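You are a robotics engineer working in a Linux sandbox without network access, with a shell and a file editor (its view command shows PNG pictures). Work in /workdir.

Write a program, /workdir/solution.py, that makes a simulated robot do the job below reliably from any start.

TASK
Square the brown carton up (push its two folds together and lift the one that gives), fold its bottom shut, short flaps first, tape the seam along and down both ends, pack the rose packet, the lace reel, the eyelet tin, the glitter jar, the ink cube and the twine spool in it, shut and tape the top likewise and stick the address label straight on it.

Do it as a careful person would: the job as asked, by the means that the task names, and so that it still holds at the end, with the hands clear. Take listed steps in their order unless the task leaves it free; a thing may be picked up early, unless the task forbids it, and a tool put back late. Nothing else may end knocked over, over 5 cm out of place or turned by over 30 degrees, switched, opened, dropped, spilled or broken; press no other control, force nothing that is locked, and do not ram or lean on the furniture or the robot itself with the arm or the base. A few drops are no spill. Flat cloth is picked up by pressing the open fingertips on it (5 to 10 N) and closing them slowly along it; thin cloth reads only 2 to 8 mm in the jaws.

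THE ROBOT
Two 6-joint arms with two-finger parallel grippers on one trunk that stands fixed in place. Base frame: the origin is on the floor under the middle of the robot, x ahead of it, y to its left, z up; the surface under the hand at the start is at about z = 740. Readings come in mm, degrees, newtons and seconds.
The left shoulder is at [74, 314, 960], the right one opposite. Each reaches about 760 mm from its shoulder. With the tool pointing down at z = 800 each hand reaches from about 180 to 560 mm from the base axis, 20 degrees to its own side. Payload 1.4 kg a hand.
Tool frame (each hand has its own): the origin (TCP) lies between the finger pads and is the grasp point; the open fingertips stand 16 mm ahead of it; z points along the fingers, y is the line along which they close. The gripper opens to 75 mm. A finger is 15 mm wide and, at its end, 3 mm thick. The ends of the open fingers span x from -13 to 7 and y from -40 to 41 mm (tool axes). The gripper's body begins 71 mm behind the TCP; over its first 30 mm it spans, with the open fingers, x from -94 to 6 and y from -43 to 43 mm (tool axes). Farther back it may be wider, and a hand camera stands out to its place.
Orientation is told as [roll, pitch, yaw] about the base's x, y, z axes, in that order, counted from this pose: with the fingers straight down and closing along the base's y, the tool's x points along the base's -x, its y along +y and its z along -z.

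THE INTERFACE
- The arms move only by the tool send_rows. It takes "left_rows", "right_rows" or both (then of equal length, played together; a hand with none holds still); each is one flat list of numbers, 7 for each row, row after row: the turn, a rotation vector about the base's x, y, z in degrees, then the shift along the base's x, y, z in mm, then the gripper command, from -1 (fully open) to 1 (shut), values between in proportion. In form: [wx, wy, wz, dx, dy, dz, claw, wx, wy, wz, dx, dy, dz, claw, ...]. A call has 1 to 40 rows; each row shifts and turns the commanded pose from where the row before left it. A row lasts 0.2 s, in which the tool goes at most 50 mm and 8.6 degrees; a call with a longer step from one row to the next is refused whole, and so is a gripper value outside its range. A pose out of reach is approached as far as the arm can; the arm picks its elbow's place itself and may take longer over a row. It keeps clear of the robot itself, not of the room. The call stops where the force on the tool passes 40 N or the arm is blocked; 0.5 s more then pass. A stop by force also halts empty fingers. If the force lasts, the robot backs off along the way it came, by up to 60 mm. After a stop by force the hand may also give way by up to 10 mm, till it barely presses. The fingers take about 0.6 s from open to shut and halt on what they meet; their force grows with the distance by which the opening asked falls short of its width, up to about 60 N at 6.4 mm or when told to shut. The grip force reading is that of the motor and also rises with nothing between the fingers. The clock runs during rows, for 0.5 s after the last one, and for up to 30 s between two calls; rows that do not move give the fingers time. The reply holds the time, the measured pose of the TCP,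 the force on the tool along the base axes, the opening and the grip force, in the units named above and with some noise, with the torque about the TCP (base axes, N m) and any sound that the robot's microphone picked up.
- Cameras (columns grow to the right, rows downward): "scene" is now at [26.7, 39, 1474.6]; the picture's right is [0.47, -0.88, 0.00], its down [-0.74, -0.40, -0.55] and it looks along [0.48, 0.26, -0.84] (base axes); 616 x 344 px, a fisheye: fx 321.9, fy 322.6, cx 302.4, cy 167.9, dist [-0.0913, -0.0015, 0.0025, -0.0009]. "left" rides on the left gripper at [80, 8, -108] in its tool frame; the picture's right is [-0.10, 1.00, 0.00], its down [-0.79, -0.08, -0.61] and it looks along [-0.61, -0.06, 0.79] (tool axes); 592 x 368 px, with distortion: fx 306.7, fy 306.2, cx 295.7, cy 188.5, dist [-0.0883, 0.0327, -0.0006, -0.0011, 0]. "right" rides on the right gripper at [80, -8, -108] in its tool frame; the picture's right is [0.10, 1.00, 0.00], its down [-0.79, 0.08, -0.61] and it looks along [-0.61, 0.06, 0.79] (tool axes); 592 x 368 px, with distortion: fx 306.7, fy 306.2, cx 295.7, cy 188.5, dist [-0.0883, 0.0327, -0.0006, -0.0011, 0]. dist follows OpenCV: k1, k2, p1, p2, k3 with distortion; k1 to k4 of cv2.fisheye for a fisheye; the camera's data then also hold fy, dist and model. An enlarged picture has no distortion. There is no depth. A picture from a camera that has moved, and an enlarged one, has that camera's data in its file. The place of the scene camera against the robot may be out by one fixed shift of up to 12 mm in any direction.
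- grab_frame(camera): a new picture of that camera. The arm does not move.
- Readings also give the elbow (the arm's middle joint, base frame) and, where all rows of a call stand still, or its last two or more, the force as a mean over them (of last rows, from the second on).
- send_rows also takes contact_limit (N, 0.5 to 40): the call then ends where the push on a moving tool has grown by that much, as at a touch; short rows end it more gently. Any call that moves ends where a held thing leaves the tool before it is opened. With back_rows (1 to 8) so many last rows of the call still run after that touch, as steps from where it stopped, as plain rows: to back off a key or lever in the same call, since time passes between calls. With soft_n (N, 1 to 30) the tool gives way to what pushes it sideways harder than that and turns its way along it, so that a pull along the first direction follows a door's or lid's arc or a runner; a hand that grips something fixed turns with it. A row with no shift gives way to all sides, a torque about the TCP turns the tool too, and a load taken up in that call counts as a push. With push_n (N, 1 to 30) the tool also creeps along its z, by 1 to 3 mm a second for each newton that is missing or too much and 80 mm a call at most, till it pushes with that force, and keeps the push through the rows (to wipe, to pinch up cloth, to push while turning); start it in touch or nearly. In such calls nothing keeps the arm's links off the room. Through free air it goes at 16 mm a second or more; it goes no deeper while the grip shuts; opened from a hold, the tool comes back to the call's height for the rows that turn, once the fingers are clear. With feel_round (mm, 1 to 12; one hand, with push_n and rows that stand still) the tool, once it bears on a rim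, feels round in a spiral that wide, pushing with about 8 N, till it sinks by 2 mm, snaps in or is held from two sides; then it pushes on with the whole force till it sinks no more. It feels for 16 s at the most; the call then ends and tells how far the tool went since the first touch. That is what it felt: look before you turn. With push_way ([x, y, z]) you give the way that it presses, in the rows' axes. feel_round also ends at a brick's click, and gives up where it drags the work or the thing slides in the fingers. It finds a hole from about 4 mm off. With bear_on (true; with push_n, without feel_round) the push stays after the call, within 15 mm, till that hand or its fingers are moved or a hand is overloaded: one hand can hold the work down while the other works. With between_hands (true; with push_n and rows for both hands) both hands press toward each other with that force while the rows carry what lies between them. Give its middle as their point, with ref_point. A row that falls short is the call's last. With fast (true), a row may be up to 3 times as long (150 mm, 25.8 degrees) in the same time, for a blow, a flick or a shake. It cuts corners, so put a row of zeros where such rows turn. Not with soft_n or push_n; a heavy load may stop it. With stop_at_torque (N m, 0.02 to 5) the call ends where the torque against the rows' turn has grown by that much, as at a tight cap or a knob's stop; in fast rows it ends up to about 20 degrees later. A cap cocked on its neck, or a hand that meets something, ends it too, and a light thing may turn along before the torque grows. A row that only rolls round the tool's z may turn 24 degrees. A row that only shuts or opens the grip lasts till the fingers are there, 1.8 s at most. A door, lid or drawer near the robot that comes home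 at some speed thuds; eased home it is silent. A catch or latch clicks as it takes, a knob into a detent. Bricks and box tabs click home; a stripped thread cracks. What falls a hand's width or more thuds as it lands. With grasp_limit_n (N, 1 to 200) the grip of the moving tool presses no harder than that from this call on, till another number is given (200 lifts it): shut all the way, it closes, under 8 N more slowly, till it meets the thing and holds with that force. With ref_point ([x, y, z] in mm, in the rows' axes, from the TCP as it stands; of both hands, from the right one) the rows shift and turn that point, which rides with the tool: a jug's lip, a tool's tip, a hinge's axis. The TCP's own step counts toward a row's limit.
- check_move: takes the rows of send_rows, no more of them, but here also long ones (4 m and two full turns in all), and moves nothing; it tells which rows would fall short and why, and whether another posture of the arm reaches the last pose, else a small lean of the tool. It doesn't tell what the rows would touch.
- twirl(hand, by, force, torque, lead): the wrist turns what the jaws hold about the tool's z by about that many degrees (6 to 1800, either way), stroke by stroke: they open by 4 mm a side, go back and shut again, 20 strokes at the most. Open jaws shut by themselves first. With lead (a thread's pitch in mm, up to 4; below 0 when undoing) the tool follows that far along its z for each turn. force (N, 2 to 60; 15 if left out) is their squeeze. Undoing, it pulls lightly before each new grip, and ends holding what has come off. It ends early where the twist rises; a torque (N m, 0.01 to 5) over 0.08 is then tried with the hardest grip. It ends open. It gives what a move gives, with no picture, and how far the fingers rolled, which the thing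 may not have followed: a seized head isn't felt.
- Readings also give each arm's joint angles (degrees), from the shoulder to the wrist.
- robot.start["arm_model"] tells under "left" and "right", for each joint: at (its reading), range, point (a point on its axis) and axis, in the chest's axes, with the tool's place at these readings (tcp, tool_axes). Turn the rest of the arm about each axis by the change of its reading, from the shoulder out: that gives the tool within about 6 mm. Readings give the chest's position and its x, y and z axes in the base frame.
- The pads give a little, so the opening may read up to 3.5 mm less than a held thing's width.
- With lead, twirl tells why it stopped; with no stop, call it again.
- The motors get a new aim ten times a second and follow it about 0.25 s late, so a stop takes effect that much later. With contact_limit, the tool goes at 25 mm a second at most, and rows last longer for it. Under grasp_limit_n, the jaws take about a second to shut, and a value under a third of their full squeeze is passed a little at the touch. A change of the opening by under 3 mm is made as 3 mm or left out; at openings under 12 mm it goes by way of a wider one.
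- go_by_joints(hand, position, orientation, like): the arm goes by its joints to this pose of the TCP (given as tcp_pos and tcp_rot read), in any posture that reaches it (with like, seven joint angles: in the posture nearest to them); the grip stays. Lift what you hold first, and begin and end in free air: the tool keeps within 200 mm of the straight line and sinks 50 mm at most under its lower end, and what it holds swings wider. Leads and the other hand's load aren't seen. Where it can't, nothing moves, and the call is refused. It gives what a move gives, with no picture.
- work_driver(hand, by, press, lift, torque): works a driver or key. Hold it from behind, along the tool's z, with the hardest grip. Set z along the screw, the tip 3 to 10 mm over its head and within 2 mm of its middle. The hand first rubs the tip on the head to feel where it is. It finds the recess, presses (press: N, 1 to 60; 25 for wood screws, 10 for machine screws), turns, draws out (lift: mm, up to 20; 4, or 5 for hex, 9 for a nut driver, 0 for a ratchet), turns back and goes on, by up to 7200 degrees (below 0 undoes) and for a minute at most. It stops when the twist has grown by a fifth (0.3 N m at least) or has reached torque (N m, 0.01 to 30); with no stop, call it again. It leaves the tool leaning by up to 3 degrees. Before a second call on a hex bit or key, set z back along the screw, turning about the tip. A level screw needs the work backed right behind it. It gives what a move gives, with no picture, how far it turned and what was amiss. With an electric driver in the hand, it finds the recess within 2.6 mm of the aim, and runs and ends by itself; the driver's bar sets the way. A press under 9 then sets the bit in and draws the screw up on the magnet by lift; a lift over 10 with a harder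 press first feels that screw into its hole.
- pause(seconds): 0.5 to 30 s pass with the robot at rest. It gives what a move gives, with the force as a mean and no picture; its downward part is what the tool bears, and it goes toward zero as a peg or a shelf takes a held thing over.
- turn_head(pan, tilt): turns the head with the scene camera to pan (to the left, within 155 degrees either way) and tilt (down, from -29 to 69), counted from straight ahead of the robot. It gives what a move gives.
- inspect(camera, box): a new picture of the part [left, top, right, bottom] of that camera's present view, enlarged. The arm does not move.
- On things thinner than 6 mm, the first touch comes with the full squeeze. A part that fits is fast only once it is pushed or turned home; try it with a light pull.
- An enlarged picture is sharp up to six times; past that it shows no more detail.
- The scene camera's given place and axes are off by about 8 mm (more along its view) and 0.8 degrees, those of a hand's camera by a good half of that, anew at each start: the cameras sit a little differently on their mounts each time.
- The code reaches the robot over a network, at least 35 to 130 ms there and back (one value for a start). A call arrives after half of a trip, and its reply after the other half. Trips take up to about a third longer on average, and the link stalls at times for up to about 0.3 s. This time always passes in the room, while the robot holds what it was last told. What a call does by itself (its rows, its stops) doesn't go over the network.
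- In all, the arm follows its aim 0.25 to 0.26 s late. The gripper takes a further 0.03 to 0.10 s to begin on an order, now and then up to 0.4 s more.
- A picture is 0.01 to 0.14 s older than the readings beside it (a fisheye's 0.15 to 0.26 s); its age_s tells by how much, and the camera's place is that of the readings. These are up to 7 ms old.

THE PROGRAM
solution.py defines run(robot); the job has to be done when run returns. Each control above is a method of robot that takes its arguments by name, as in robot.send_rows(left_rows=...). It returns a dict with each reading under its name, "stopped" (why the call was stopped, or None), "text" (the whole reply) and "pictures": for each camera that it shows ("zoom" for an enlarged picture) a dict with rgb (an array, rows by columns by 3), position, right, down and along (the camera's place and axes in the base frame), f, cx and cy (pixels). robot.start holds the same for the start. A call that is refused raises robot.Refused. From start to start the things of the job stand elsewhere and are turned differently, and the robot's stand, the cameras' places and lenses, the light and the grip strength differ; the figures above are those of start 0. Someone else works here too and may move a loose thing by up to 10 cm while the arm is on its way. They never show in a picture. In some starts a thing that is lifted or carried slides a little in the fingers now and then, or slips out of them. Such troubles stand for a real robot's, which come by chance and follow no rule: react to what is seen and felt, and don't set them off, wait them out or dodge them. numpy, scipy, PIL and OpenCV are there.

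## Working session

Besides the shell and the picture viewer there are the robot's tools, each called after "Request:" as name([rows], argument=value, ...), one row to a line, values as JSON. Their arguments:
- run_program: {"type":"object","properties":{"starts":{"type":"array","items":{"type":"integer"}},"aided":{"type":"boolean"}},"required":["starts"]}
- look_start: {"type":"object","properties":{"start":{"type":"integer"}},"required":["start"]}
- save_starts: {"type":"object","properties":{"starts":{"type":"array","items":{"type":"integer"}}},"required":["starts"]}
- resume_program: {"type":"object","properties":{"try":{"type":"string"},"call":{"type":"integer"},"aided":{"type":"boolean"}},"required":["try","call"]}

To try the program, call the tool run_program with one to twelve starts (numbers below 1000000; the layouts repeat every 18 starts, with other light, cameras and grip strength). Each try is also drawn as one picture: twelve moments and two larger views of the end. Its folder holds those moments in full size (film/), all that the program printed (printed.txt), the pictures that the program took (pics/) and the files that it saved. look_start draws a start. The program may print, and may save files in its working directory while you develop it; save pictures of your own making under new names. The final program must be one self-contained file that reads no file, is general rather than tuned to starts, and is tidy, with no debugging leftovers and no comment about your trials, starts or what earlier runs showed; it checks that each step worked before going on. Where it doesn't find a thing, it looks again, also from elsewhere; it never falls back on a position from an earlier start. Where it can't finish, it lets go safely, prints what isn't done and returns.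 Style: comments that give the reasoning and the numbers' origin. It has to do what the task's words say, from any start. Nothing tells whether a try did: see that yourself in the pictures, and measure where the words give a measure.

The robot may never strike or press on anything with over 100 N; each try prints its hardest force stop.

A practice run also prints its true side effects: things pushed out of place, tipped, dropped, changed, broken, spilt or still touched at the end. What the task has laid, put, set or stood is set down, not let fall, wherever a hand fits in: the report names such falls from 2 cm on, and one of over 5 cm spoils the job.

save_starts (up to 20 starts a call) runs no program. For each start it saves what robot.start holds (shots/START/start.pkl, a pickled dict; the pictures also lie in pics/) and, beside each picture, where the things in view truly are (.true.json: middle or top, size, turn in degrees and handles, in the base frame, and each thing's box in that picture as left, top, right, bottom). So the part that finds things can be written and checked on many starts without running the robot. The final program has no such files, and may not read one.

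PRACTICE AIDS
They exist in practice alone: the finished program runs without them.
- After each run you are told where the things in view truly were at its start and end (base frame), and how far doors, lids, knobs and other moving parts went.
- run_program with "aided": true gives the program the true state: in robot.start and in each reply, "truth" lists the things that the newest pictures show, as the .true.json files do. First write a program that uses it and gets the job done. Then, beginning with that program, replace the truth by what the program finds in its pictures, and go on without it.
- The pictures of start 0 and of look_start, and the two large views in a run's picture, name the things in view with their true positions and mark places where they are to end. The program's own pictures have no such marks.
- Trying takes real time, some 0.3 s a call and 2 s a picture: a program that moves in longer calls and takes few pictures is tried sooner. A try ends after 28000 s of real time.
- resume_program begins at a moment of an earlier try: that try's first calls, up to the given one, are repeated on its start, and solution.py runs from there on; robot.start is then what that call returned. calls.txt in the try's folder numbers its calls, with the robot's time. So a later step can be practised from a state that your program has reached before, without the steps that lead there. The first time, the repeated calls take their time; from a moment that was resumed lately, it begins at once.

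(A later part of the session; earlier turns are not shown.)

```bash
cd /workdir; cat src/01_head.py src/02_arm.py src/03_rig.py
```

```text
"""Erects a flat carton, tapes its bottom, packs six things, tapes its top and labels it.

Units are mm, degrees and newtons, in the robot's base frame.  The program has four layers:
the arms (kinematics and an error model), the rig (moves, with collision checks), the eyes
(models fitted to pictures, which also calibrate arms and cameras) and the job's steps.
"""
import contextlib
import copy
import functools
import itertools

import cv2
import numpy as np
from scipy.ndimage import gaussian_filter1d
from scipy.spatial.transform import Rotation

EX, EY, EZ = np.eye(3)
ZERO = np.zeros(3)
TABLE = 740.0


class Trouble(Exception):
    """A step did not work out; the message says what was seen or felt."""


# ------------------------------------------------------------------------------- geometry

def vec(*values):
    return np.array(values, float)


def norm(v):
    return np.linalg.norm(v, axis=-1)


def unit(v):
    return v / norm(v)[..., None]


def spin(turn_vector):
    """Rotation matrix (or matrices) for a rotation vector in degrees."""
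    return Rotation.from_rotvec(np.radians(turn_vector)).as_matrix()


def turn(axis, degrees):
    return spin(np.multiply.outer(degrees, axis))


def turn_between(start, end):
    """Rotation vector, in degrees, that takes one set of axes to another."""
    return np.degrees(Rotation.from_matrix(end @ start.T).as_rotvec())


def sin(degrees):
    return np.sin(np.radians(degrees))


def cos(degrees):
    return np.cos(np.radians(degrees))


def heading(yaw):
    return vec(cos(yaw), sin(yaw), 0)


def yaw_of(v):
    return float(np.degrees(np.arctan2(v[1], v[0])))


def wrap(degrees, period=360):
    return (degrees + period / 2) % period - period / 2


def at_height(point, z):
    return vec(point[0], point[1], z)


def grid(*ticks):
    return np.stack(np.meshgrid(*ticks, indexing="ij"), -1).astype(float)


def tool_axes(along, camera_side):
    """Tool axes with the fingers along one direction and the camera toward another."""
    z = unit(along)
    x = unit(camera_side - (camera_side @ z) * z)
    return np.c_[x, np.cross(z, x), z]


def leaning(toward, lean, camera_side=None):
    """Fingers that point down and, by `lean`, toward a level direction; camera underneath."""
    along = toward * sin(lean) - EZ * cos(lean)
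    return tool_axes(along, -toward if camera_side is None else camera_side)


class Place:
    """A frame on the table: u along a thing, v to the left of that, z the height as it is."""

    def __init__(self, centre, yaw):
        self.centre, self.yaw = at_height(centre, 0), float(yaw)
        self.u, self.v = heading(yaw), heading(yaw + 90)
        self.axes = np.c_[self.u, self.v, EZ]

    def __call__(self, u, v, z):
        return self.centre + self.axes @ vec(u, v, z)

    def moved(self, values):
        """Shifted by x and y, and turned."""
        return Place(self.centre + at_height(values, 0), self.yaw + values[2])

    def off(self, other):
        """Distance and turn to another place."""
        return norm(other.centre - self.centre), abs(wrap(other.yaw - self.yaw))


class Block:
    """A box in space: something to keep clear of, or a plate of the carton."""

    def __init__(self, centre, axes, half):
        self.centre, self.axes, self.half = centre, axes, np.asarray(half, float)

    def distance(self, points):
        beyond = np.abs((points - self.centre) @ self.axes) - self.half
        return norm(np.maximum(beyond, 0)) + np.minimum(beyond.max(-1), 0)

    def entry(self, origin, rays):
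        """How far along each ray from `origin` the box begins; infinite for a miss."""
        start = (origin - self.centre) @ self.axes
        slope = 1 / (rays @ self.axes + 1e-12)
        a, b = (-self.half - start) * slope, (self.half - start) * slope
        near, far = np.minimum(a, b).max(-1), np.maximum(a, b).min(-1)
        return np.where((near <= far) & (near > 0), near, np.inf)


# ----------------------------------------------------------------------------------- arms

# The left arm as robot.start["arm_model"] gives it, at the joint angles REFERENCE: a point
# on each joint's axis, then the middle between the fingertips.  The right arm mirrors it.
REFERENCE = vec(0, 0, 90, 0, 90, 0)
JOINT_POINTS = vec((60, 300, 919), (80, 300, 960), (80, 300, 1224), (325, 300, 1284),
                   (399, 300, 1284), (434, 300, 1284), (581.3, 300, 1240))
TOOL_AT_REFERENCE = vec((0, 0, 1), (0, 1, 0), (-1, 0, 0))
LOWEST, HIGHEST = vec(-148, -88, 2, -88, 2, -118), vec(173, 118, 175, 88, 178, 118)
TIP_AHEAD = 16.0                      # of the TCP; all aims here are for the fingertips
FULL_OPEN = 75.0
PARKED = vec(-65, 0, 85, 80, 90, 0)   # swung outward, off the scene camera's view of the work

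# Degrees per N m.  GIVE is how far a joint's reading yields to a load (measured by pressing
# on the table); SAG is the bending beyond the reading, a first guess for the calibration.
GIVE = vec(0.1, 0.1, 0.15, 2.6, 3.8, 5.0)
SAG = vec(0.04, 0.04, 0.05, 0.3, 0.5, 0.4)
PLAY = vec(0, 0, 0, 0.17, 0.17, 0)    # degrees that the wrist's gears shift when a load turns over
LINK_MASSES = (1.47, 0.98, 0.47, 0.4, 0.8)     # kg, upper arm to gripper


class Aim:
    """Where a hand is to rest, and the force and torque that it exerts there."""

    def __init__(self, tip, axes, force=ZERO, torque=ZERO):
        self.tip, self.axes, self.force, self.torque = tip, axes, force, torque

    def pushing(self, force, point=None):
        """The same aim with one more force, exerted at `point` or else at the tips."""
        lever = ZERO if point is None else (point - self.tip) / 1000
        return Aim(self.tip, self.axes, self.force + force, self.torque + np.cross(lever, force))

    def shifted(self, shift):
        return Aim(self.tip + shift, self.axes, self.force, self.torque)

    def back(self, distance):
        return Aim(self.tip - distance * self.axes[:, 2], self.axes)

    def slack(self):
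        return Aim(self.tip, self.axes)

    def toward(self, other, share):
        def mix(a, b):
            return a + share * (b - a)
        axes = spin(share * turn_between(self.axes, other.axes)) @ self.axes
        return Aim(mix(self.tip, other.tip), axes, mix(self.force, other.force),
                   mix(self.torque, other.torque))


def finger_offset(axes, which):
    """From the middle between the open fingertips to the tip on the tool's +y or -y side."""
    return axes @ vec(-3, 39 * which, 0)


def finger_aim(point, axes, which):
    return Aim(point - finger_offset(axes, which), axes)


class Arm:
    """One arm.  True joint angles are the readings plus offsets plus bending under load."""

    def __init__(self, name, side):
        self.name, self.side = name, side
        self.points = JOINT_POINTS * vec(1, side, 1)
        self.pivots = vec((0, 0, -side), EY, EY, EY, (0, 0, side), (-side, 0, 0))
        self.offsets, self.sag = np.zeros(6), SAG.copy()
        self.trunk = np.eye(3), ZERO  # turn and shift from the robot's own frame to the true one
        self.reading = None           # joint angles as last read
        self.told = None              # TCP and axes as last commanded
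        self.in_step = True           # with the robot, which a stop leaves with a command of its own
        self.aim = None
        self.trim = np.zeros(6)       # added to commands against joint friction
        self.jaws = FULL_OPEN         # opening asked for
        self.width = FULL_OPEN        # opening as read
        self.release()

    def take(self, thing, balls, put_back=None):
        """Notes what the hand carries, its bulk as balls (tool x, y, z and radius), and how to be rid of it."""
        self.held, self.cargo, self.put_back = thing, balls, put_back

    def release(self):
        self.take(None, np.zeros((0, 4)))

    def chain(self, joints, as_read=False):
        """Fingertip, tool axes, joint points and joint axes, for one posture or many."""
        joints = np.asarray(joints) - REFERENCE
        turned, shift = (np.eye(3), ZERO) if as_read else self.trunk
        axes = np.broadcast_to(turned, joints.shape[:-1] + (3, 3))
        point = np.broadcast_to(turned @ self.points[0] + shift, joints.shape[:-1] + (3,))
        points, pivots = [], []
        for i in range(6):
            points.append(point)
            pivots.append(axes @ self.pivots[i])
            axes = axes @ turn(self.pivots[i], joints[..., i])
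            point = point + axes @ (self.points[i + 1] - self.points[i])
        return point, axes @ TOOL_AT_REFERENCE, np.stack(points, -2), np.stack(pivots, -2)

    def solve(self, tip, axes, as_read=False):
        """Joint angles for a pose, and the degrees left to the nearest limit of reach."""
        if not as_read:
            tip, axes = (tip - self.trunk[1]) @ self.trunk[0], self.trunk[0].T @ axes
        wrist = tip - axes @ vec(44, 0, 182.3) - at_height(self.points[0], 960)
        swing = yaw_of(wrist)
        along = turn(EZ, -swing) @ axes[:, 2]
        sideways = np.degrees(np.arcsin(np.clip(along[1], -1, 1)))
        dip = (np.degrees(np.arctan2(-along[2], along[0])) + 90) % 360 - 90
        out, up = np.hypot(*wrist[:2]) - 20 - 74 * cos(dip), wrist[2] + 74 * sin(dip)
        upper, fore = 264.0, np.hypot(245, 60)
        bend = np.arccos(np.clip((out**2 + up**2 - upper**2 - fore**2) / (2 * upper * fore), -1, 1))
        shoulder = np.degrees(np.arctan2(out, up)
                              - np.arctan2(fore * np.sin(bend), upper + fore * np.cos(bend)))
        elbow = np.degrees(bend + np.arctan2(60, 245))
        rest = (turn(EZ, swing) @ turn(EY, dip) @ turn(EZ, sideways)).T @ axes @ TOOL_AT_REFERENCE.T
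        roll = np.degrees(np.arctan2(rest[2, 1], rest[1, 1]))
        joints = vec(-self.side * swing, shoulder, elbow, dip - shoulder - elbow + 90,
                     90 + self.side * sideways, -self.side * roll)
        stretch_left = (upper + fore - np.hypot(out, up)) / 2
        return joints, min((joints - LOWEST).min(), (HIGHEST - joints).min(), stretch_left)

    def torques(self, joints, aim=None):
        """Joint torques (N m) from the arm's own weight, and from what the hand exerts."""
        tip, axes, points, pivots = self.chain(joints)
        middles = [(points[i] + points[i + 1]) / 2 for i in (1, 2, 3)]
        middles += [0.3 * points[4] + 0.7 * points[5], tip - axes @ vec(35, 0, 116)]
        weight = np.zeros((6, 3))
        for i, (mass, middle) in enumerate(zip(LINK_MASSES, middles)):
            weight[:i + 2] += np.cross(middle - points[:i + 2], -9.81 * mass * EZ) / 1000
        exerted = ZERO if aim is None else np.cross(tip - points, aim.force) / 1000 + aim.torque
        return (pivots * weight).sum(1), (pivots * exerted).sum(1)

    def error(self, load):
        """True joint angles less their readings, under these torques."""
        return self.offsets + self.sag * load + PLAY * np.tanh(load / 0.1)

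    def command(self, joints, aim):
        """What to ask of the soft joints so that they truly rest at `joints` under a load."""
        weight, exerted = self.torques(joints, aim)
        return joints - self.error(weight - exerted) + GIVE * exerted + self.trim

    @property
    def load(self):
        return np.subtract(*self.torques(self.reading, self.aim))

    @property
    def joints(self):
        return self.reading + self.error(self.load)

    @property
    def pose(self):
        return Aim(*self.chain(self.joints)[:2])

    @property
    def lag(self):
        """How far the fingertips stand from their aim."""
        return self.pose.tip - self.aim.tip

    def compliance(self):
        """Millimetres that the fingertips yield to a newton, as a matrix."""
        tip, _, points, pivots = self.chain(self.joints)
        levers = np.cross(pivots, tip - points)
        return levers.T @ (levers * np.radians(GIVE)[:, None]) / 1000

    def balls(self, joints, width=None):
        """Centres and radii of balls that cover the arm from the elbow on, with its cargo."""
        tip, axes, points, pivots = self.chain(joints)
        half = (self.width if width is None else width) / 2
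        hand = [(80, 8 * self.side, -124, 22), (35, 0, -124, 16), (-44, 0, -122, 38)]
        for s in (-1, 1):
            hand += [(-5, s * (half + 2), -8, 10), (-14, s * (half + 7), -35, 20),
                     (-18, s * (half + 8), -65, 23), (-62, s * (half + 8), -68, 23),
                     (-18, s * 22, -88, 25), (-70, s * 22, -88, 25)]
        hand = np.r_[vec(*hand), self.cargo]
        elbow, wrist = points[..., 2:3, :], points[..., 3:4, :]
        forearm = elbow + vec(0, 0.35, 0.7)[:, None] * (wrist - elbow)
        motor = points[..., 4:5, :] + 72 * self.side * pivots[..., 4:5, :]     # the fifth joint's juts out
        in_hand = tip[..., None, :] + hand[:, :3] @ np.swapaxes(axes, -1, -2)
        return (np.concatenate([forearm, points[..., 3:, :], motor, in_hand], -2),
                np.r_[52, 48, 46, 42, 32, 38, 38, hand[:, 3]])

    def body_gap(self, joints):
        """Room to the robot's own base plate, mast and shoulders, as check_move reckons it."""
        tip, axes, points, _ = self.chain(joints, as_read=True)
        hand = vec((-44, 0, -126), (80, 8 * self.side, -124), (-90, 0, -76), (0, 0, 0),
                   (-44, 43, -86), (-44, -43, -86))
        centres = np.concatenate([points[..., 2:4, :].mean(-2, keepdims=True), points[..., 3:, :],
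                                  tip[..., None, :] + hand @ np.swapaxes(axes, -1, -2)], -2)
        x, y, z = np.moveaxis(centres, -1, 0)
        plate = (np.hypot(np.maximum(x - 174, 0), np.maximum(z - 853, 0))
                 + np.minimum(np.maximum(x - 174, z - 853), 0))
        mast = np.hypot(x + 35, y) - 32
        shoulder = np.hypot(np.hypot(x - 60, np.abs(y) - 300), np.maximum(z - 980, 0)) - np.where(y * self.side > 0, 66, 110)
        radii = vec(49, 33, 19, 37, 35, 16, 13, 18, 28, 28)
        return (np.minimum(np.minimum(plate, mast), shoulder) - radii).min(-1)

    def room(self, *aims):
        """The least that any of the aims leaves to a joint's limit (degrees) or the body (mm)."""
        least = np.inf
        for aim in aims:
            joints, margin = self.solve(aim.tip, aim.axes)
            if margin > 0:
                asked = self.command(joints, aim) - self.trim
                margin = min(margin, (asked - LOWEST).min(), (HIGHEST - asked).min(),
                             self.body_gap(asked) - 5)
            least = min(least, margin)
        return least


# ---------------------------------------------------------------------------------- moves

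ROW_SHIFT, ROW_TURN = 45.0, 8.0       # just inside what one row of send_rows may do
CLUTTER = TABLE + 80                  # nothing that lies on the table is taller than this


def read_pose(reply, arm):
    turned = Rotation.from_euler("xyz", reply[arm.name + "_tcp_rot"], degrees=True)
    return vec(*reply[arm.name + "_tcp_pos"]), turned.as_matrix() * vec(-1, 1, -1)


class Rig:
    """Moves the two arms to aims in the true frame, and keeps track of what they were told."""

    def __init__(self, robot):
        self.robot = robot
        self.left, self.right = self.arms = Arm("left", 1), Arm("right", -1)
        self.obstacles = {}           # name: list of Blocks that travel keeps clear of
        self.terrain = None
        self.sounds = []
        self.read(robot.start)
        for arm in self.arms:
            self.forget_aim(arm)

    def read(self, reply):
        """Takes in a reply.  Joint angles come from the TCP's pose, which is read more finely."""
        for arm in self.arms:
            point, axes = read_pose(reply, arm)
            arm.reading = arm.solve(point + TIP_AHEAD * axes[:, 2], axes, as_read=True)[0]
            arm.width = reply[arm.name + "_gripper_width"]
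        self.sounds += [line for line in reply.get("text", "").splitlines() if "heard" in line]
        self.reply = reply
        return reply

    def forget_aim(self, arm, told=None):
        """After a stop the robot goes on from where the hand is, and so must we."""
        arm.told = told or read_pose(self.reply, arm)
        arm.aim, arm.trim = None, np.zeros(6)
        arm.aim = arm.pose

    def heard(self, word):
        return sum(line.count(word) for line in self.sounds)

    def send(self, commands, **options):
        """Plays joint commands, one a row, for one arm or both; False if the robot stopped."""
        poses = {}
        for arm, joints in commands.items():
            tips, axes = arm.chain(np.array(joints), as_read=True)[:2]
            poses[arm] = [arm.told] + list(zip(tips - TIP_AHEAD * axes[..., 2], axes))
        rows = {arm: [] for arm in commands}
        for i in range(len(joints)):
            steps = {arm: np.r_[turn_between(p[i][1], p[i + 1][1]), p[i + 1][0] - p[i][0]]
                     for arm, p in poses.items()}
            parts = 1 + int(max(max(norm(s[:3]) / ROW_TURN, norm(s[3:]) / ROW_SHIFT)
                                for s in steps.values()))
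            for arm, step in steps.items():
                rows[arm] += [np.r_[step / parts, 1 - 2 * arm.jaws / FULL_OPEN]] * parts
        for first in range(0, len(rows[arm]), 40):
            lists = {arm.name + "_rows": np.round(r[first:first + 40], 4).ravel().tolist()
                     for arm, r in rows.items()}
            reply = self.read(self.robot.send_rows(**lists, **options))
            if reply["stopped"] or "out of reach" in reply["text"]:
                for arm in self.arms:                           # a stop resets the idle arm's command too
                    arm.in_step = False
                    if reply["stopped"] or arm in commands:
                        self.forget_aim(arm)
                return False
        for arm in commands:
            arm.told = poses[arm][-1]
        return True

    def restate(self, arm, joints):
        """Rows are relative; this tells the robot outright where a hand in free air is to be."""
        tip, axes = arm.chain(joints, as_read=True)[:2]
        point, turned = tip - TIP_AHEAD * axes[:, 2], Rotation.from_matrix(axes * vec(-1, 1, -1))
        with contextlib.suppress(self.robot.Refused):
            self.read(self.robot.go_by_joints(hand=arm.name, position=point.tolist(), like=np.insert(joints, 2, 0).tolist(),
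                                              orientation=turned.as_euler("xyz", degrees=True).tolist()))
            arm.told, arm.in_step = (point, axes), True

    def follow(self, paths, step=10, rest=0, may_stop=False, **options):
        """Takes hands in straight lines through lists of aims, in time with each other."""
        commands = {arm: [] for arm in paths}
        for i in range(max(map(len, paths.values()))):
            legs = {arm: (([arm.aim] + path)[min(i, len(path))], path[min(i, len(path) - 1)])
                    for arm, path in paths.items()}
            count = 1 + int(max(max(norm(b.tip - a.tip), 3 * norm(turn_between(a.axes, b.axes)),
                                    2 * norm(b.force - a.force)) for a, b in legs.values()) / step)
            for arm, (start, end) in legs.items():
                for k in range(1, count + 1):
                    aim = start.toward(end, k / count)
                    joints, margin = arm.solve(aim.tip, aim.axes)
                    if margin < -1:
                        raise Trouble(f"the {arm.name} hand cannot reach {aim.tip.round()}")
                    commands[arm].append(np.clip(arm.command(joints, aim), LOWEST + 0.5, HIGHEST - 0.5))
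        for arm, path in paths.items():
            arm.aim = path[-1]
            commands[arm] += commands[arm][-1:] * rest
        arrived = self.send(commands, **options)
        if not arrived and not may_stop:
            raise Trouble(f"a move was cut short ({self.reply['stopped'] or 'out of reach'})")
        return arrived

    def move(self, arm, *aims, **options):
        return self.follow({arm: list(aims)}, **options)

    def shift(self, arm, shift, **options):
        return self.move(arm, arm.aim.shifted(shift), **options)

    def settle(self, *arms, within=0.7):
        """Joint friction leaves a free hand a few mm off its aim: nudge the joints until not."""
        for _ in range(4):
            off = [arm for arm in arms if norm(arm.lag) > within]
            if not off:
                return
            for arm in off:
                missing = arm.solve(arm.aim.tip, arm.aim.axes)[0] - arm.joints
                arm.trim = np.clip(arm.trim + 0.8 * missing, -3, 3)
            self.follow({arm: [arm.aim] for arm in off})

    def bear(self, arm, aim, force):
        """Presses on a surface that should lie at an aim; tells how far off it was met.

        The wrist is soft in one way only, so a hand that is told to go into a surface presses
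        far harder than meant.  Hence it touches lightly first and takes that place for its aim.
        """
        self.move(arm, aim.shifted(2 * unit(force)).pushing(3 * unit(force)), step=3, rest=1)
        self.move(arm, Aim(arm.pose.tip, aim.axes).pushing(force), step=6, rest=1)
        return arm.aim.tip - aim.tip

    def lift_off(self, arm, shift):
        """Takes the force off a hand where it stands, so that it drags nothing along, and leaves."""
        here = Aim(arm.pose.tip, arm.aim.axes)
        self.move(arm, here, here.shifted(6 * unit(shift)), step=4)
        self.move(arm, here.shifted(shift), step=25)

    def back_off(self, arm):
        """Leaves whatever a hand is touching: back along its fingers and up, as far as it reaches."""
        if min((arm.reading - LOWEST).min(), (HIGHEST - arm.reading).min()) < 1:      # no row leads off a joint's stop
            self.restate(arm, np.clip(arm.reading, LOWEST + 4, HIGHEST - 4))
            self.forget_aim(arm, arm.told)
        here = arm.pose
        if np.abs(arm.joints - PARKED).max() > 5:
            way = [here.back(back).shifted(up * EZ) for back, up in ((0, 0), (25, 5), (50, 15), (75, 40), (75, 80))]
            way = list(itertools.takewhile(lambda aim: arm.room(aim) > 0, way))
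            if way:
                self.move(arm, *way, may_stop=True)

    def push_home(self, arm, most, within=2):
        """A hand that slides a load stays behind its aim: adds level force, up to `most`, till it is there."""
        for _ in range(5):
            if norm(arm.lag[:2]) < within or norm(arm.aim.force[:2]) > most:
                return
            missing = at_height(np.linalg.solve(arm.compliance()[:2, :2], -arm.lag[:2]), 0)
            self.move(arm, arm.aim.pushing(missing * min(1, 3 / norm(missing))), rest=1)

    def grip(self, arm, opening, force=200):
        """Sets the jaws and waits for them; returns the opening as read."""
        arm.jaws = opening
        self.move(arm, arm.aim, rest=5, grasp_limit_n=force)
        return arm.width

    def wait(self, seconds):
        self.read(self.robot.pause(seconds=seconds))

    def gaps(self, arm, joints, width=None, floor=CLUTTER, ignore=()):
        """Room between an arm, in one posture or many, and each thing that it must not touch."""
        centres, radii = arm.balls(joints, width)
        other = self.right if arm is self.left else self.left
        others, other_radii = other.balls(other.joints)
        rooms = [(norm(centres[..., None, :] - others) - other_radii).min(-1), centres[..., 2] - floor]
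        if self.terrain:
            rooms.append(self.terrain.distance(centres))
        rooms += [np.min([block.distance(centres) for block in blocks], 0)
                  for name, blocks in self.obstacles.items() if blocks and name not in ignore]
        return np.stack([(room - radii).min(-1) for room in rooms] + [arm.body_gap(joints)], -1)

    def gap(self, *args, **options):
        return self.gaps(*args, **options).min(-1)

    def route(self, arm, start, end, width):
        """A free path in joint space: trees grow from both ends till they meet, then corners are cut."""
        def apart(a, b):
            return norm((a - b) * (1, 1, 1, 0.5, 0.5, 0.3))

        def passable(a, b):
            # An end of the path may lie close to the work; the margin grows away from it.
            postures = np.linspace(a, b, 3 + int(apart(a, b) / 2.5))
            allowed = [rooms + apart(postures, e)[:, None] / 3 - 1 for e, rooms in ends]
            return (self.gaps(arm, postures, width) > np.minimum(np.minimum(*allowed), 12)).all()

        def nearest(paths, posture):
            return paths[np.argmin(apart(np.array([path[-1] for path in paths]), posture))]

        ends = [(e, self.gaps(arm, e, width)) for e in (start, end)]
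        if passable(start, end):
            return [start, end]
        random, trees = np.random.default_rng(0), ([[start]], [[end]])
        for i in range(3000):
            own, other = trees[i % 2], trees[1 - i % 2]
            target = start + random.random() * (end - start) + random.normal(size=6) * random.uniform(3, 45)
            target = np.clip(target, LOWEST + 6, HIGHEST - 6)
            path = nearest(own, target)
            way = path[-1] + (target - path[-1]) * min(1, random.uniform(5, 30) / apart(target, path[-1]))
            if passable(path[-1], way):
                own.append(path + [way])
                if passable(way, nearest(other, way)[-1]):
                    corners = (own[-1] + nearest(other, way)[::-1])[::-1 if i % 2 else 1]
                    break
        else:
            raise Trouble(f"the {arm.name} arm finds no free way")
        for _ in range(40):
            i = random.integers(1, max(len(corners) - 1, 2))
            if len(corners) > 2 and passable(corners[i - 1], corners[i + 1]):
                del corners[i]
            elif len(corners) > 2:
                way = corners[i] + random.uniform(0.1, 0.5) * (corners[i + random.choice((-1, 1))] - corners[i])
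                if passable(corners[i - 1], way) and passable(way, corners[i + 1]):
                    corners[i] = way
        return corners

    def travel(self, arm, aim, opening=None):
        """Swings an arm through free air to an aim, setting the jaws on the way."""
        end, margin = arm.solve(aim.tip, aim.axes)
        if margin < 0:
            raise Trouble(f"the {arm.name} hand cannot reach {aim.tip.round()}")
        start, before = arm.joints, arm.aim
        corners = self.route(arm, start, end, max(arm.width, opening or 0))
        postures = []
        for a, b in zip(corners, corners[1:]):
            tips, axes = arm.chain(np.linspace(a, b, 9))[:2]
            swing = max(norm(turn_between(axes[i], axes[i + 1])) for i in range(8))
            count = 1 + int(8 * max(norm(np.diff(tips, axis=0)).max() / 38, swing / 7))
            postures += list(np.linspace(a, b, count + 1)[1:])
        arm.jaws = arm.jaws if opening is None else opening
        arm.aim, arm.trim = aim, np.zeros(6)
        commands = [np.clip(arm.command(joints, before.toward(aim, (i + 1) / len(postures))),
                            LOWEST + 0.5, HIGHEST - 0.5) for i, joints in enumerate(postures)]
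        if not self.send({arm: commands + commands[-1:] * 2}):
            raise Trouble(f"the {arm.name} arm was stopped on its way")
        if not arm.in_step:
            self.restate(arm, commands[-1])

    def park(self, *arms):
        for arm in arms or self.arms:
            if norm(arm.aim.force) > 2 and not arm.held:            # it is pressing on something
                self.back_off(arm)
            if np.abs(arm.joints - PARKED).max() > 5:
                self.travel(arm, Aim(*arm.chain(PARKED)[:2]))
```

```bash
cd /workdir; cat src/04_view.py src/05_carton.py src/06_eyes.py
```

```text
# ------------------------------------------------------------------------------- pictures

def sample(image, pixels):
    flat = np.clip(pixels.reshape(-1, 2), -9999, 9999).astype(np.float32)
    padded = np.resize(flat, (1 + len(flat) // 1000, 1000, 2))       # remap wants a small grid
    values = cv2.remap(image, padded, None, cv2.INTER_LINEAR, borderMode=cv2.BORDER_REPLICATE)
    return values.reshape(-1, *image.shape[2:])[:len(flat)].reshape(pixels.shape[:-1] + image.shape[2:])


def hue(rgb):
    """Logarithms of red to green and of green to blue, which shade leaves alone, and of green."""
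    logs = np.log(rgb.astype(np.float32) + 4)
    return np.concatenate([logs[..., :2] - logs[..., 1:], logs[..., 1:2]], -1)


def fit(residuals, values, spreads, scale, start=None, rounds=3):
    """Robust Gauss-Newton.  Values are drawn to `start` (or zero) as their spreads allow."""
    start = np.zeros(len(values)) if start is None else start
    for _ in range(rounds):
        r = residuals(values)
        slopes = np.array([(residuals(values + 1e-3 * nudge) - r) / 1e-3
                           for nudge in np.diag(spreads)]).T
        weights = 1 / (1 + (r / scale)**2)**2 / scale**2
        values = values - spreads * np.linalg.solve(
            slopes.T @ (slopes * weights[:, None]) + np.eye(len(values)),
            slopes.T @ (weights * r) + (values - start) / spreads)
    return values


class View:
    """A picture with its camera's lens and pose (axes: right, down, along)."""

    def __init__(self, picture):
        self.rgb = np.asarray(picture["rgb"])
        self.position = vec(*picture["position"])
        u, _, v = np.linalg.svd(np.c_[picture["right"], picture["down"], picture["along"]])
        self.axes = u @ v
        self.focal = vec(picture["f"], picture.get("fy", picture["f"]))
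        self.middle = vec(picture["cx"], picture["cy"])
        self.fisheye = picture.get("model") == "fisheye"
        self.bends = np.array(picture.get("dist", [0] * 5), float)
        self.size = vec(*self.rgb.shape[1::-1])

    def moved(self, rotation, shift):
        """The same picture after the camera's pose has been put through a rigid motion."""
        view = copy.copy(self)
        view.position, view.axes = rotation @ self.position + shift, rotation @ self.axes
        return view

    def nudged(self, values):
        """The same picture with the camera shifted, and turned where it stands."""
        view = copy.copy(self)
        view.position, view.axes = self.position + values[:3], spin(values[3:]) @ self.axes
        return view

    def pixels(self, points):
        local = (points - self.position) @ self.axes
        depth = np.maximum(local[..., 2], 0.4 * norm(local))   # keeps far-out points off the picture
        x, y, k = local[..., 0] / depth, local[..., 1] / depth, self.bends
        r2 = x * x + y * y
        if self.fisheye:
            t = np.arctan(np.sqrt(r2))
            gain = t * np.polyval([k[3], k[2], k[1], k[0], 1], t * t) / (np.sqrt(r2) + 1e-12)
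            x, y = x * gain, y * gain
        else:
            gain = np.polyval([k[4], k[1], k[0], 1], r2)
            x, y = (x * gain + 2 * k[2] * x * y + k[3] * (r2 + 2 * x * x),
                    y * gain + 2 * k[3] * x * y + k[2] * (r2 + 2 * y * y))
        return np.stack([x, y], -1) * self.focal + self.middle

    def rays(self, pixels):
        points = ((np.asarray(pixels, float) - self.middle) / self.focal).reshape(-1, 1, 2)
        if self.fisheye:
            points = cv2.fisheye.undistortPoints(points, np.eye(3), self.bends)
        elif self.bends.any():
            points = cv2.undistortPointsIter(points, np.eye(3), self.bends, None, None, (3, 20, 1e-7))
        return unit(np.c_[points.reshape(-1, 2), np.ones(len(points))] @ self.axes.T)

    def shows(self, points, border=5):
        pixels = self.pixels(points)
        ahead = unit(points - self.position) @ self.axes[:, 2] > 0.45
        return ahead & ((pixels > border) & (pixels < self.size - 1 - border)).all(-1)


# ----------------------------------------------------------------------------- the carton

# Measured in pictures: inner length and width, the board, the walls' heights and the flaps.
LENGTH, WIDTH, BOARD = 240.0, 170.0, 3.5
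LONG_WALL, SHORT_WALL, FLAP = 101.0, 94.0, 86.5
FLAP_SLIT = 3.0                       # each flap ends this far short of the corners


class Carton:
    """The carton as twelve plates.

    Lying, its place is the middle of the wall that it lies on, with u from the left fold to
    the right one and the bottom flaps at -v.  Standing, its place is its middle, u along it.
    `corner` is the angle between the walls at the left fold, `short` and `long` are how far
    the upper flaps are folded in; the lower ones are open or shut.  `on_end` is the standing
    carton after a quarter turn about v.
    """

    on_end = False

    def __init__(self, place, lying=False, corner=90.0, shut_below=False, short=(0, 0), long=(0, 0)):
        self.place, self.lying, self.corner, self.shut_below = place, lying, corner, shut_below
        self.short, self.long = tuple(short), tuple(long)

    def but(self, **changes):
        other = copy.copy(self)
        vars(other).update(changes)
        return other

    def varied(self, values):
        """Changed in x, y, yaw, the corner, the two short flaps and the two long ones."""
        return self.but(place=self.place.moved(values), corner=self.corner + values[3],
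                        short=tuple(self.short + values[4:6]), long=tuple(self.long + values[6:8]))

    @property
    def middle(self):
        """Height of the middle of the standing carton's walls."""
        return TABLE + LONG_WALL / 2 + (BOARD / 2 if self.shut_below else FLAP)

    @property
    def rim(self):
        """Height of the hinges of the upper long flaps."""
        return self.middle + LONG_WALL / 2

    @property
    def top(self):
        return self.rim + BOARD / 2

    def plates(self):
        u, v = self.place.u, self.place.v
        if self.lying:
            tube, side = -v, u * cos(self.corner) + EZ * sin(self.corner)
            first = self.place(-LENGTH / 2, 0, TABLE + BOARD)
        else:
            tube, side = EZ, u * cos(self.corner) + v * sin(self.corner)
            first = self.place(0, 0, self.middle) - u * LENGTH / 2 - side * WIDTH / 2
        corners = first + np.cumsum([ZERO, u * LENGTH, side * WIDTH, -u * LENGTH], 0)
        plates = []
        for i, folded in enumerate((self.long[0], self.short[1], self.long[1], self.short[0])):
            edge = corners[(i + 1) % 4] - corners[i]
            along, height = unit(edge), (LONG_WALL, SHORT_WALL)[i % 2]
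            outward = np.cross(along, tube)
            centre = corners[i] + edge / 2 + outward * BOARD / 2
            plates.append(Block(centre, np.c_[along, tube, outward], (norm(edge) / 2, height / 2, BOARD / 2)))
            for end, angle in ((1, folded), (-1, 90 * self.shut_below)):
                way = end * tube * cos(angle) - outward * sin(angle)
                plates.append(Block(centre + end * tube * height / 2 + way * FLAP / 2,
                                    np.c_[along, way, np.cross(along, way)],
                                    (norm(edge) / 2 - FLAP_SLIT, FLAP / 2, BOARD / 2)))
        if self.on_end:
            tipped, old, new = turn(v, 90), self.place(0, 0, self.middle), self.place(0, 0, TABLE + LENGTH / 2 + BOARD)
            return [Block(new + tipped @ (plate.centre - old), tipped @ plate.axes, plate.half) for plate in plates]
        return plates


def on_plates(plates, rows):
    """Rows of plate number, point, tangent and normal, taken from the plates' frames to the base's."""
    numbers = rows[:, 0].astype(int)
    axes = np.array([plate.axes for plate in plates])[numbers]
    points, tangents, normals = np.einsum("nij,nkj->kni", axes, rows[:, 1:].reshape(-1, 3, 3))
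    return points + np.array([plate.centre for plate in plates])[numbers], tangents, normals


# -------------------------------------------------------------------------------- cameras

HEAD = dict(pan=-4, tilt=60)          # the fisheye then takes in the whole table
CARTON_TINT = vec(0.39, 0.17)         # of the board, less that of the table in the same picture
TIP_CORNERS = vec((5.7, -39.6, 0), (5.7, 39.6, 0))     # of the open fingers, on the camera's side


def flat_outline(eye=vec(0, 0, 5000)):
    """Points (u, v, z) round the flat carton as seen from `eye`, and their outward normals."""
    fold = WIDTH - LENGTH / 2                           # where the two upper walls meet
    far, long, short = LENGTH / 2 + WIDTH, LONG_WALL / 2 + FLAP, SHORT_WALL / 2 + FLAP
    low, high = TABLE + 2 * BOARD, TABLE + 13.5         # the layers gape by 2 degrees
    left, right = -LENGTH / 2 + FLAP_SLIT, far - FLAP_SLIT
    lines = [((-LENGTH / 2, -42, low), (-LENGTH / 2, 42, low), -EX), ((far, -45, high), (far, 45, high), EX)]
    for s in (-1, 1):
        lines += [((fold + 8, s * long, high), (right - 5, s * long, high), s * EY),
                  ((right, s * 58, high), (right, s * (long - 5), high), EX),
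                  ((left, s * 55, low), (left, s * (short - 5), low), -EX),
                  ((left, s * short, low), (fold - 8, s * short, high), s * EY)]
    points, normals = [], []
    for a, b, normal in lines:
        for point in np.linspace(a, b, int(norm(vec(*a) - b) / 8))[1:]:
            # On the left half the long flap below sticks out, unless the short one hides it.
            below = vec(point[0], normal[1] * long, TABLE + BOARD)
            spread = [(p - eye) @ normal / (eye[2] - p[2]) for p in (point, below)]
            points.append(below if normal[1] and point[0] < fold and spread[1] > spread[0] else point)
            normals.append(normal)
    return np.array(points), np.array(normals)


def outline_misses(view, place, edges):
    """Pixels by which the model's outline misses the edges that were found."""
    outline, found, across = edges
    return ((view.pixels(place.centre + outline @ place.axes.T) - found) * across).sum(1)


def across_edges(view, points, tangents, normals):
    """Where model edge points fall in a picture, and the outward direction there."""
    pixels = view.pixels(points)
    along = unit(view.pixels(points + tangents) - pixels + 1e-9)
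    across = along[:, ::-1] * vec(-1, 1)
    outward = ((view.pixels(points + normals) - pixels) * across).sum(1)
    return pixels, across * np.where(outward < 0, -1, 1)[:, None]


def profiles(image, pixels, across, steps):
    """The image along short lines across edges, each the mean of three such lines."""
    lines = pixels[:, None] + steps[:, None] * across[:, None]
    along = (across[:, ::-1] * vec(-1, 1))[:, None]
    return sum(sample(image, lines + k * along) for k in (-1.5, 0, 1.5)) / 3


def steepest(slopes, steps, reach):
    """Offset and height of the highest peak of each row, favouring those near the middle."""
    best = np.clip(np.argmax(slopes * np.exp(-(steps / reach)**2 / 2), 1), 1, len(steps) - 2)
    a, b, c = (slopes[np.arange(len(best)), best + k] for k in (-1, 0, 1))
    part = np.clip((a - c) / (2 * np.minimum(a - 2 * b + c, -1e-6)), -1, 1)
    return steps[best] + part * (steps[1] - steps[0]), b


class Cameras:
    """Takes pictures and puts them in their true places; finds those places to begin with."""

    def __init__(self, rig):
        self.rig = rig
        self.errors = {name: np.zeros(6) for name in ("scene", "left", "right")}   # shift, turn
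        self.table_hues = {}
        self.latest = {}              # each camera's last whole picture, for aiming zooms

    def take(self, arm=None, around=None):
        """A picture from the scene camera or a hand's, enlarged round some points if given."""
        name, robot = arm.name if arm else "scene", self.rig.robot
        if around is None or arm or name not in self.latest:
            self.latest[name] = self.register(robot.grab_frame(camera=name)["pictures"][name], arm)
        whole = self.corrected(self.latest[name])
        if around is None:
            return whole
        pixels = whole.pixels(np.array(around))
        low = np.clip(pixels.min(0), 0, whole.size - 30)
        high = np.clip(pixels.max(0), low + 29, whole.size - 1)
        box = [int(side) for side in (*low, *high)]
        return self.corrected(self.register(robot.inspect(camera=name, box=box)["pictures"]["zoom"], arm))

    def register(self, picture, arm):
        view = View(picture)
        view.camera, view.arm = arm.name if arm else "scene", arm
        view.as_read = view.position, view.axes
        if arm:
            view.reading, view.load = arm.reading, arm.load
            view.tool = arm.chain(arm.reading, as_read=True)[:2]
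        return view

    def corrected(self, view):
        view, error = copy.copy(view), self.errors[view.camera]
        position, axes = view.as_read
        if view.arm is None:
            view.position, view.axes = position + error[:3], spin(error[3:]) @ axes
        else:
            arm, (read_tip, read_axes) = view.arm, view.tool
            tip, tool = arm.chain(view.reading + arm.error(view.load))[:2]
            view.position = tip + tool @ (read_axes.T @ (position - read_tip) + error[:3])
            view.axes = tool @ spin(error[3:]) @ read_axes.T @ axes
        return view

    def learn_table(self, views, points):
        """The table is the greenest thing that many of these points on it show."""
        hues = np.concatenate([hue(sample(view.rgb, view.pixels(points[view.shows(points)]))) for view in views])
        self.table_hues[views[0].camera] = np.median(hues[hues[:, 0] < np.percentile(hues[:, 0], 25) + 0.06], 0)

    def hues(self, view, rgb):
        """Hues in which the table is zero, so that a camera's colour cast and gain drop out."""
        return hue(rgb) - self.table_hues[view.camera]

    def is_table(self, view, rgb):
        return norm(self.hues(view, rgb)[..., :2]) < 0.12

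    def is_board(self, view, rgb):
        return norm(self.hues(view, rgb)[..., :2] - CARTON_TINT) < 0.2

    def plan_view(self, view, xs, ys, z=TABLE):
        """The picture laid out on a level plane: rows follow xs, columns ys."""
        points = grid(xs, ys, [z])[:, :, 0]
        return sample(view.rgb, view.pixels(points)) * view.shows(points, 1)[..., None]

    def find_flat_carton(self):
        """Slides and turns a rectangle over the board-coloured part of the table."""
        view = self.take()
        xs, ys = np.arange(0, 900, 4.0), np.arange(-800, 700, 4.0)
        if "scene" not in self.table_hues:
            spots = grid(np.arange(300, 620, 10), np.arange(-500, 360, 10), [TABLE])
            self.learn_table([view], spots.reshape(-1, 3))
        board = self.is_board(view, self.plan_view(view, xs, ys, TABLE + 8))
        cells = grid(np.arange(-280, 281, 4), np.arange(-280, 281, 4))
        half = vec(LENGTH + WIDTH, LONG_WALL + 2 * FLAP) / 2
        best = (0, None)
        for yaw in range(-178, 0, 2):                   # the bottom flaps face the robot
            beyond = (np.abs(cells @ Place(ZERO, yaw).axes[:2, :2]) - half).max(-1)
            pattern = np.select([beyond < 0, beyond < 25], [1, -1]) / (beyond < 0).sum()
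            scores = cv2.filter2D(board.astype(np.float32), -1, pattern.astype(np.float32),
                                  borderType=cv2.BORDER_CONSTANT)
            i, j = np.unravel_index(scores.argmax(), scores.shape)
            if scores[i, j] > best[0]:
                best = scores[i, j], Place(vec(xs[i], ys[j], 0) - heading(yaw) * WIDTH / 2, yaw)
        if best[0] < 0.6:
            raise Trouble("no flat carton is to be seen")
        return best[1]

    def flat_edges(self, view, place, reach):
        """Outline points of the flat carton, the pixels where they show, and the normals there."""
        outline, normals = flat_outline((view.position - place.centre) @ place.axes)
        points, normals = place.centre + outline @ place.axes.T, normals @ place.axes.T
        pixels, across = across_edges(view, points, np.cross(normals, EZ), normals)
        steps = np.arange(-reach - 2, reach + 2.1, 0.5)
        colours = profiles(view.rgb.astype(np.float32), pixels, across, steps)
        brown = colours[..., 0] - np.exp(self.table_hues[view.camera][0]) * colours[..., 1]
        offsets, _ = steepest(-gaussian_filter1d(brown, 2, order=1), steps, reach)
        found = pixels + offsets[:, None] * across
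        sides = profiles(view.rgb.astype(np.float32), found, across, vec(-4, 7))
        good = (view.shows(points, 10) & (np.abs(offsets) < reach)
                & self.is_board(view, sides[:, 0]) & self.is_table(view, sides[:, 1]))
        return outline[good], found[good], across[good]

    def viewpoints(self, arm, place, count):
        """Postures, as unlike as can be, in which a hand's camera sees much of the flat carton."""
        lens = self.register(self.rig.robot.start["pictures"][arm.name], None)
        start_tip, start_axes = read_pose(self.rig.robot.start, arm)
        start_tip = start_tip + TIP_AHEAD * start_axes[:, 2]
        outline, normals = flat_outline()
        outline = place.centre + outline @ place.axes.T
        random = np.random.default_rng(1)
        postures = random.uniform((-20, -20, 40, -10, 35, -105), (85, 70, 150, 80, 145, 105), (20000, 6))
        tips, axes = arm.chain(postures)[:2]
        near = (axes[:, 2, 2] < -0.4) & (tips[:, 2] < 1020) & (tips[:, 0] > 220) & (tips[:, 2] > 840)
        postures, tips, axes = postures[near], tips[near], axes[near]
        usable = []
        for i in np.flatnonzero(self.rig.gap(arm, postures, FULL_OPEN) > 25):
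            rotation = axes[i] @ start_axes.T
            view = lens.moved(rotation, tips[i] - rotation @ start_tip)
            seen = (view.shows(outline, 25) & (view.pixels(outline)[:, 1] < 175)    # above the fingers
                    & (norm(outline - view.position) < 520))
            if min((seen & (np.abs(normals[:, k]) > 0.5)).sum() for k in (0, 1)) >= 16:
                usable.append(postures[i])
        if len(usable) < count:
            raise Trouble(f"the {arm.name} hand's camera gets no view of the carton")
        usable, weights = np.array(usable), vec(1, 1, 1, 1, 1, 0.6)
        chosen, tour = [usable.mean(0)], [arm.joints]
        while len(chosen) <= count:
            apart = norm((usable[:, None] - chosen) * weights).min(1)
            chosen.append(usable[apart.argmax()])
        chosen = chosen[1:]
        while chosen:
            tour.append(chosen.pop(int(np.argmin(norm((chosen - tour[-1]) * weights)))))
        return tour[1:]

    def trace_flat(self, view, place):
        """The flat carton's edges in a view whose pose is still some degrees out; None if lost."""
        outline, normals = flat_outline()
        points, normals = place.centre + outline @ place.axes.T, normals @ place.axes.T
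        pixels, across = across_edges(view, points, np.cross(normals, EZ), normals)
        board = np.pad(self.is_board(view, view.rgb), 1).astype(np.float32)
        table = np.pad(self.is_table(view, view.rgb), 1).astype(np.float32)
        shifts = grid(np.arange(-90, 91, 3), np.arange(-90, 91, 3)).reshape(-1, 1, 2)
        scores = (sample(board, pixels - 9 * across + shifts) * sample(table, pixels + 9 * across + shifts)).sum(1)
        right, down = np.degrees(shifts[np.argmax(scores - norm(shifts[:, 0]) / 30), 0] / view.focal)
        view = view.nudged(np.r_[ZERO, view.axes @ vec(down, -right, 0)])
        values = np.zeros(6)
        for reach in (28, 20, 12, 6, 3, 3):
            edges = self.flat_edges(view.nudged(values), place, reach)
            if len(edges[0]) < 15:
                return None
            values = fit(lambda v: outline_misses(view.nudged(v), place, edges), values,
                         vec(25, 25, 25, 5, 5, 5), reach / 3, rounds=2)
        return edges if np.median(np.abs(outline_misses(view.nudged(values), place, edges))) < 0.5 else None

    def fingertip_pixels(self, views):
        """The open fingers' topmost points; only the fingers are dark in most of a hand's views."""
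        grey = np.percentile([view.rgb.mean(2) for view in views], 75, axis=0).astype(np.float32)
        found = []
        for expected in self.tip_pixels(views[0]):
            window = expected + grid(*[np.arange(-25, 25, 0.125)] * 2)[..., ::-1]
            patch = sample(grey, window)
            dark = patch < (np.percentile(patch, 5) + np.median(patch[:80])) / 2
            parts = cv2.connectedComponents(dark.astype(np.uint8))[1]
            finger = window[parts == np.bincount(parts[-1], dark[-1]).argmax()]
            top = finger[:, 1].min()
            found.append((finger[finger[:, 1] < top + 1, 0].mean(), top))
        return np.array(found)

    def tip_pixels(self, view):
        tip, tool = view.arm.chain(view.reading + view.arm.error(view.load))[:2]
        return self.corrected(view).pixels(tip + TIP_CORNERS @ tool.T)

    def calibrate(self, views, place):
        """Fits the flat carton's place and all errors of arms and cameras to its outline.

        The carton's known size and the table's height fix the scale and the level, and the
        two shoulders fix the rest.  Spreads are the errors that the robot's description gives.
        """
        def apply(values):
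            self.errors["scene"] = values[3:9]
            lean, chest = spin(vec(*values[9:11], 0)), vec(0, 0, 960)
            for arm, own in zip(self.rig.arms, values[12:].reshape(2, 3, 6)):
                arm.trunk = lean, chest - lean @ chest + values[11] * EZ
                arm.offsets, self.errors[arm.name], arm.sag = own[0], own[1], SAG + own[2]
            return place.moved(values)

        def misses(values):
            at = apply(values)
            return np.concatenate([outline_misses(self.corrected(view), at, edges) for view, edges in traced]
                                  + [(self.tip_pixels(view) - found).ravel() for view, found in tips] * 12)

        traced = [(view, self.trace_flat(self.corrected(view), place)) for view in views]
        traced = [(view, edges) for view, edges in traced if edges]
        for camera, least in (("scene", 1), ("left", 6), ("right", 6)):
            if sum(view.camera == camera for view, _ in traced) < least:
                raise Trouble(f"the {camera} camera does not make out the flat carton")
        by_hand = [[view for view in views if view.arm is arm] for arm in self.rig.arms]
        tips = [(own[0], self.fingertip_pixels(own)) for own in by_hand]
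        per_arm = [2] * 6 + [2] * 3 + [0.3] * 3 + [0.001, 0.02, 0.02, 0.06, 0.1, 0.001]
        spreads = vec(30, 30, 6, 9, 9, 9, 0.8, 0.8, 0.8, 0.5, 1, 4, *per_arm, *per_arm)
        values = np.zeros(len(spreads))
        for scale in (20, 5, 2, 1.5):
            values = fit(misses, values, spreads, scale, rounds=2)
        if np.median(np.abs(misses(values))) > 0.7:
            raise Trouble("the cameras' pictures of the flat carton do not agree")
        return apply(values)
```

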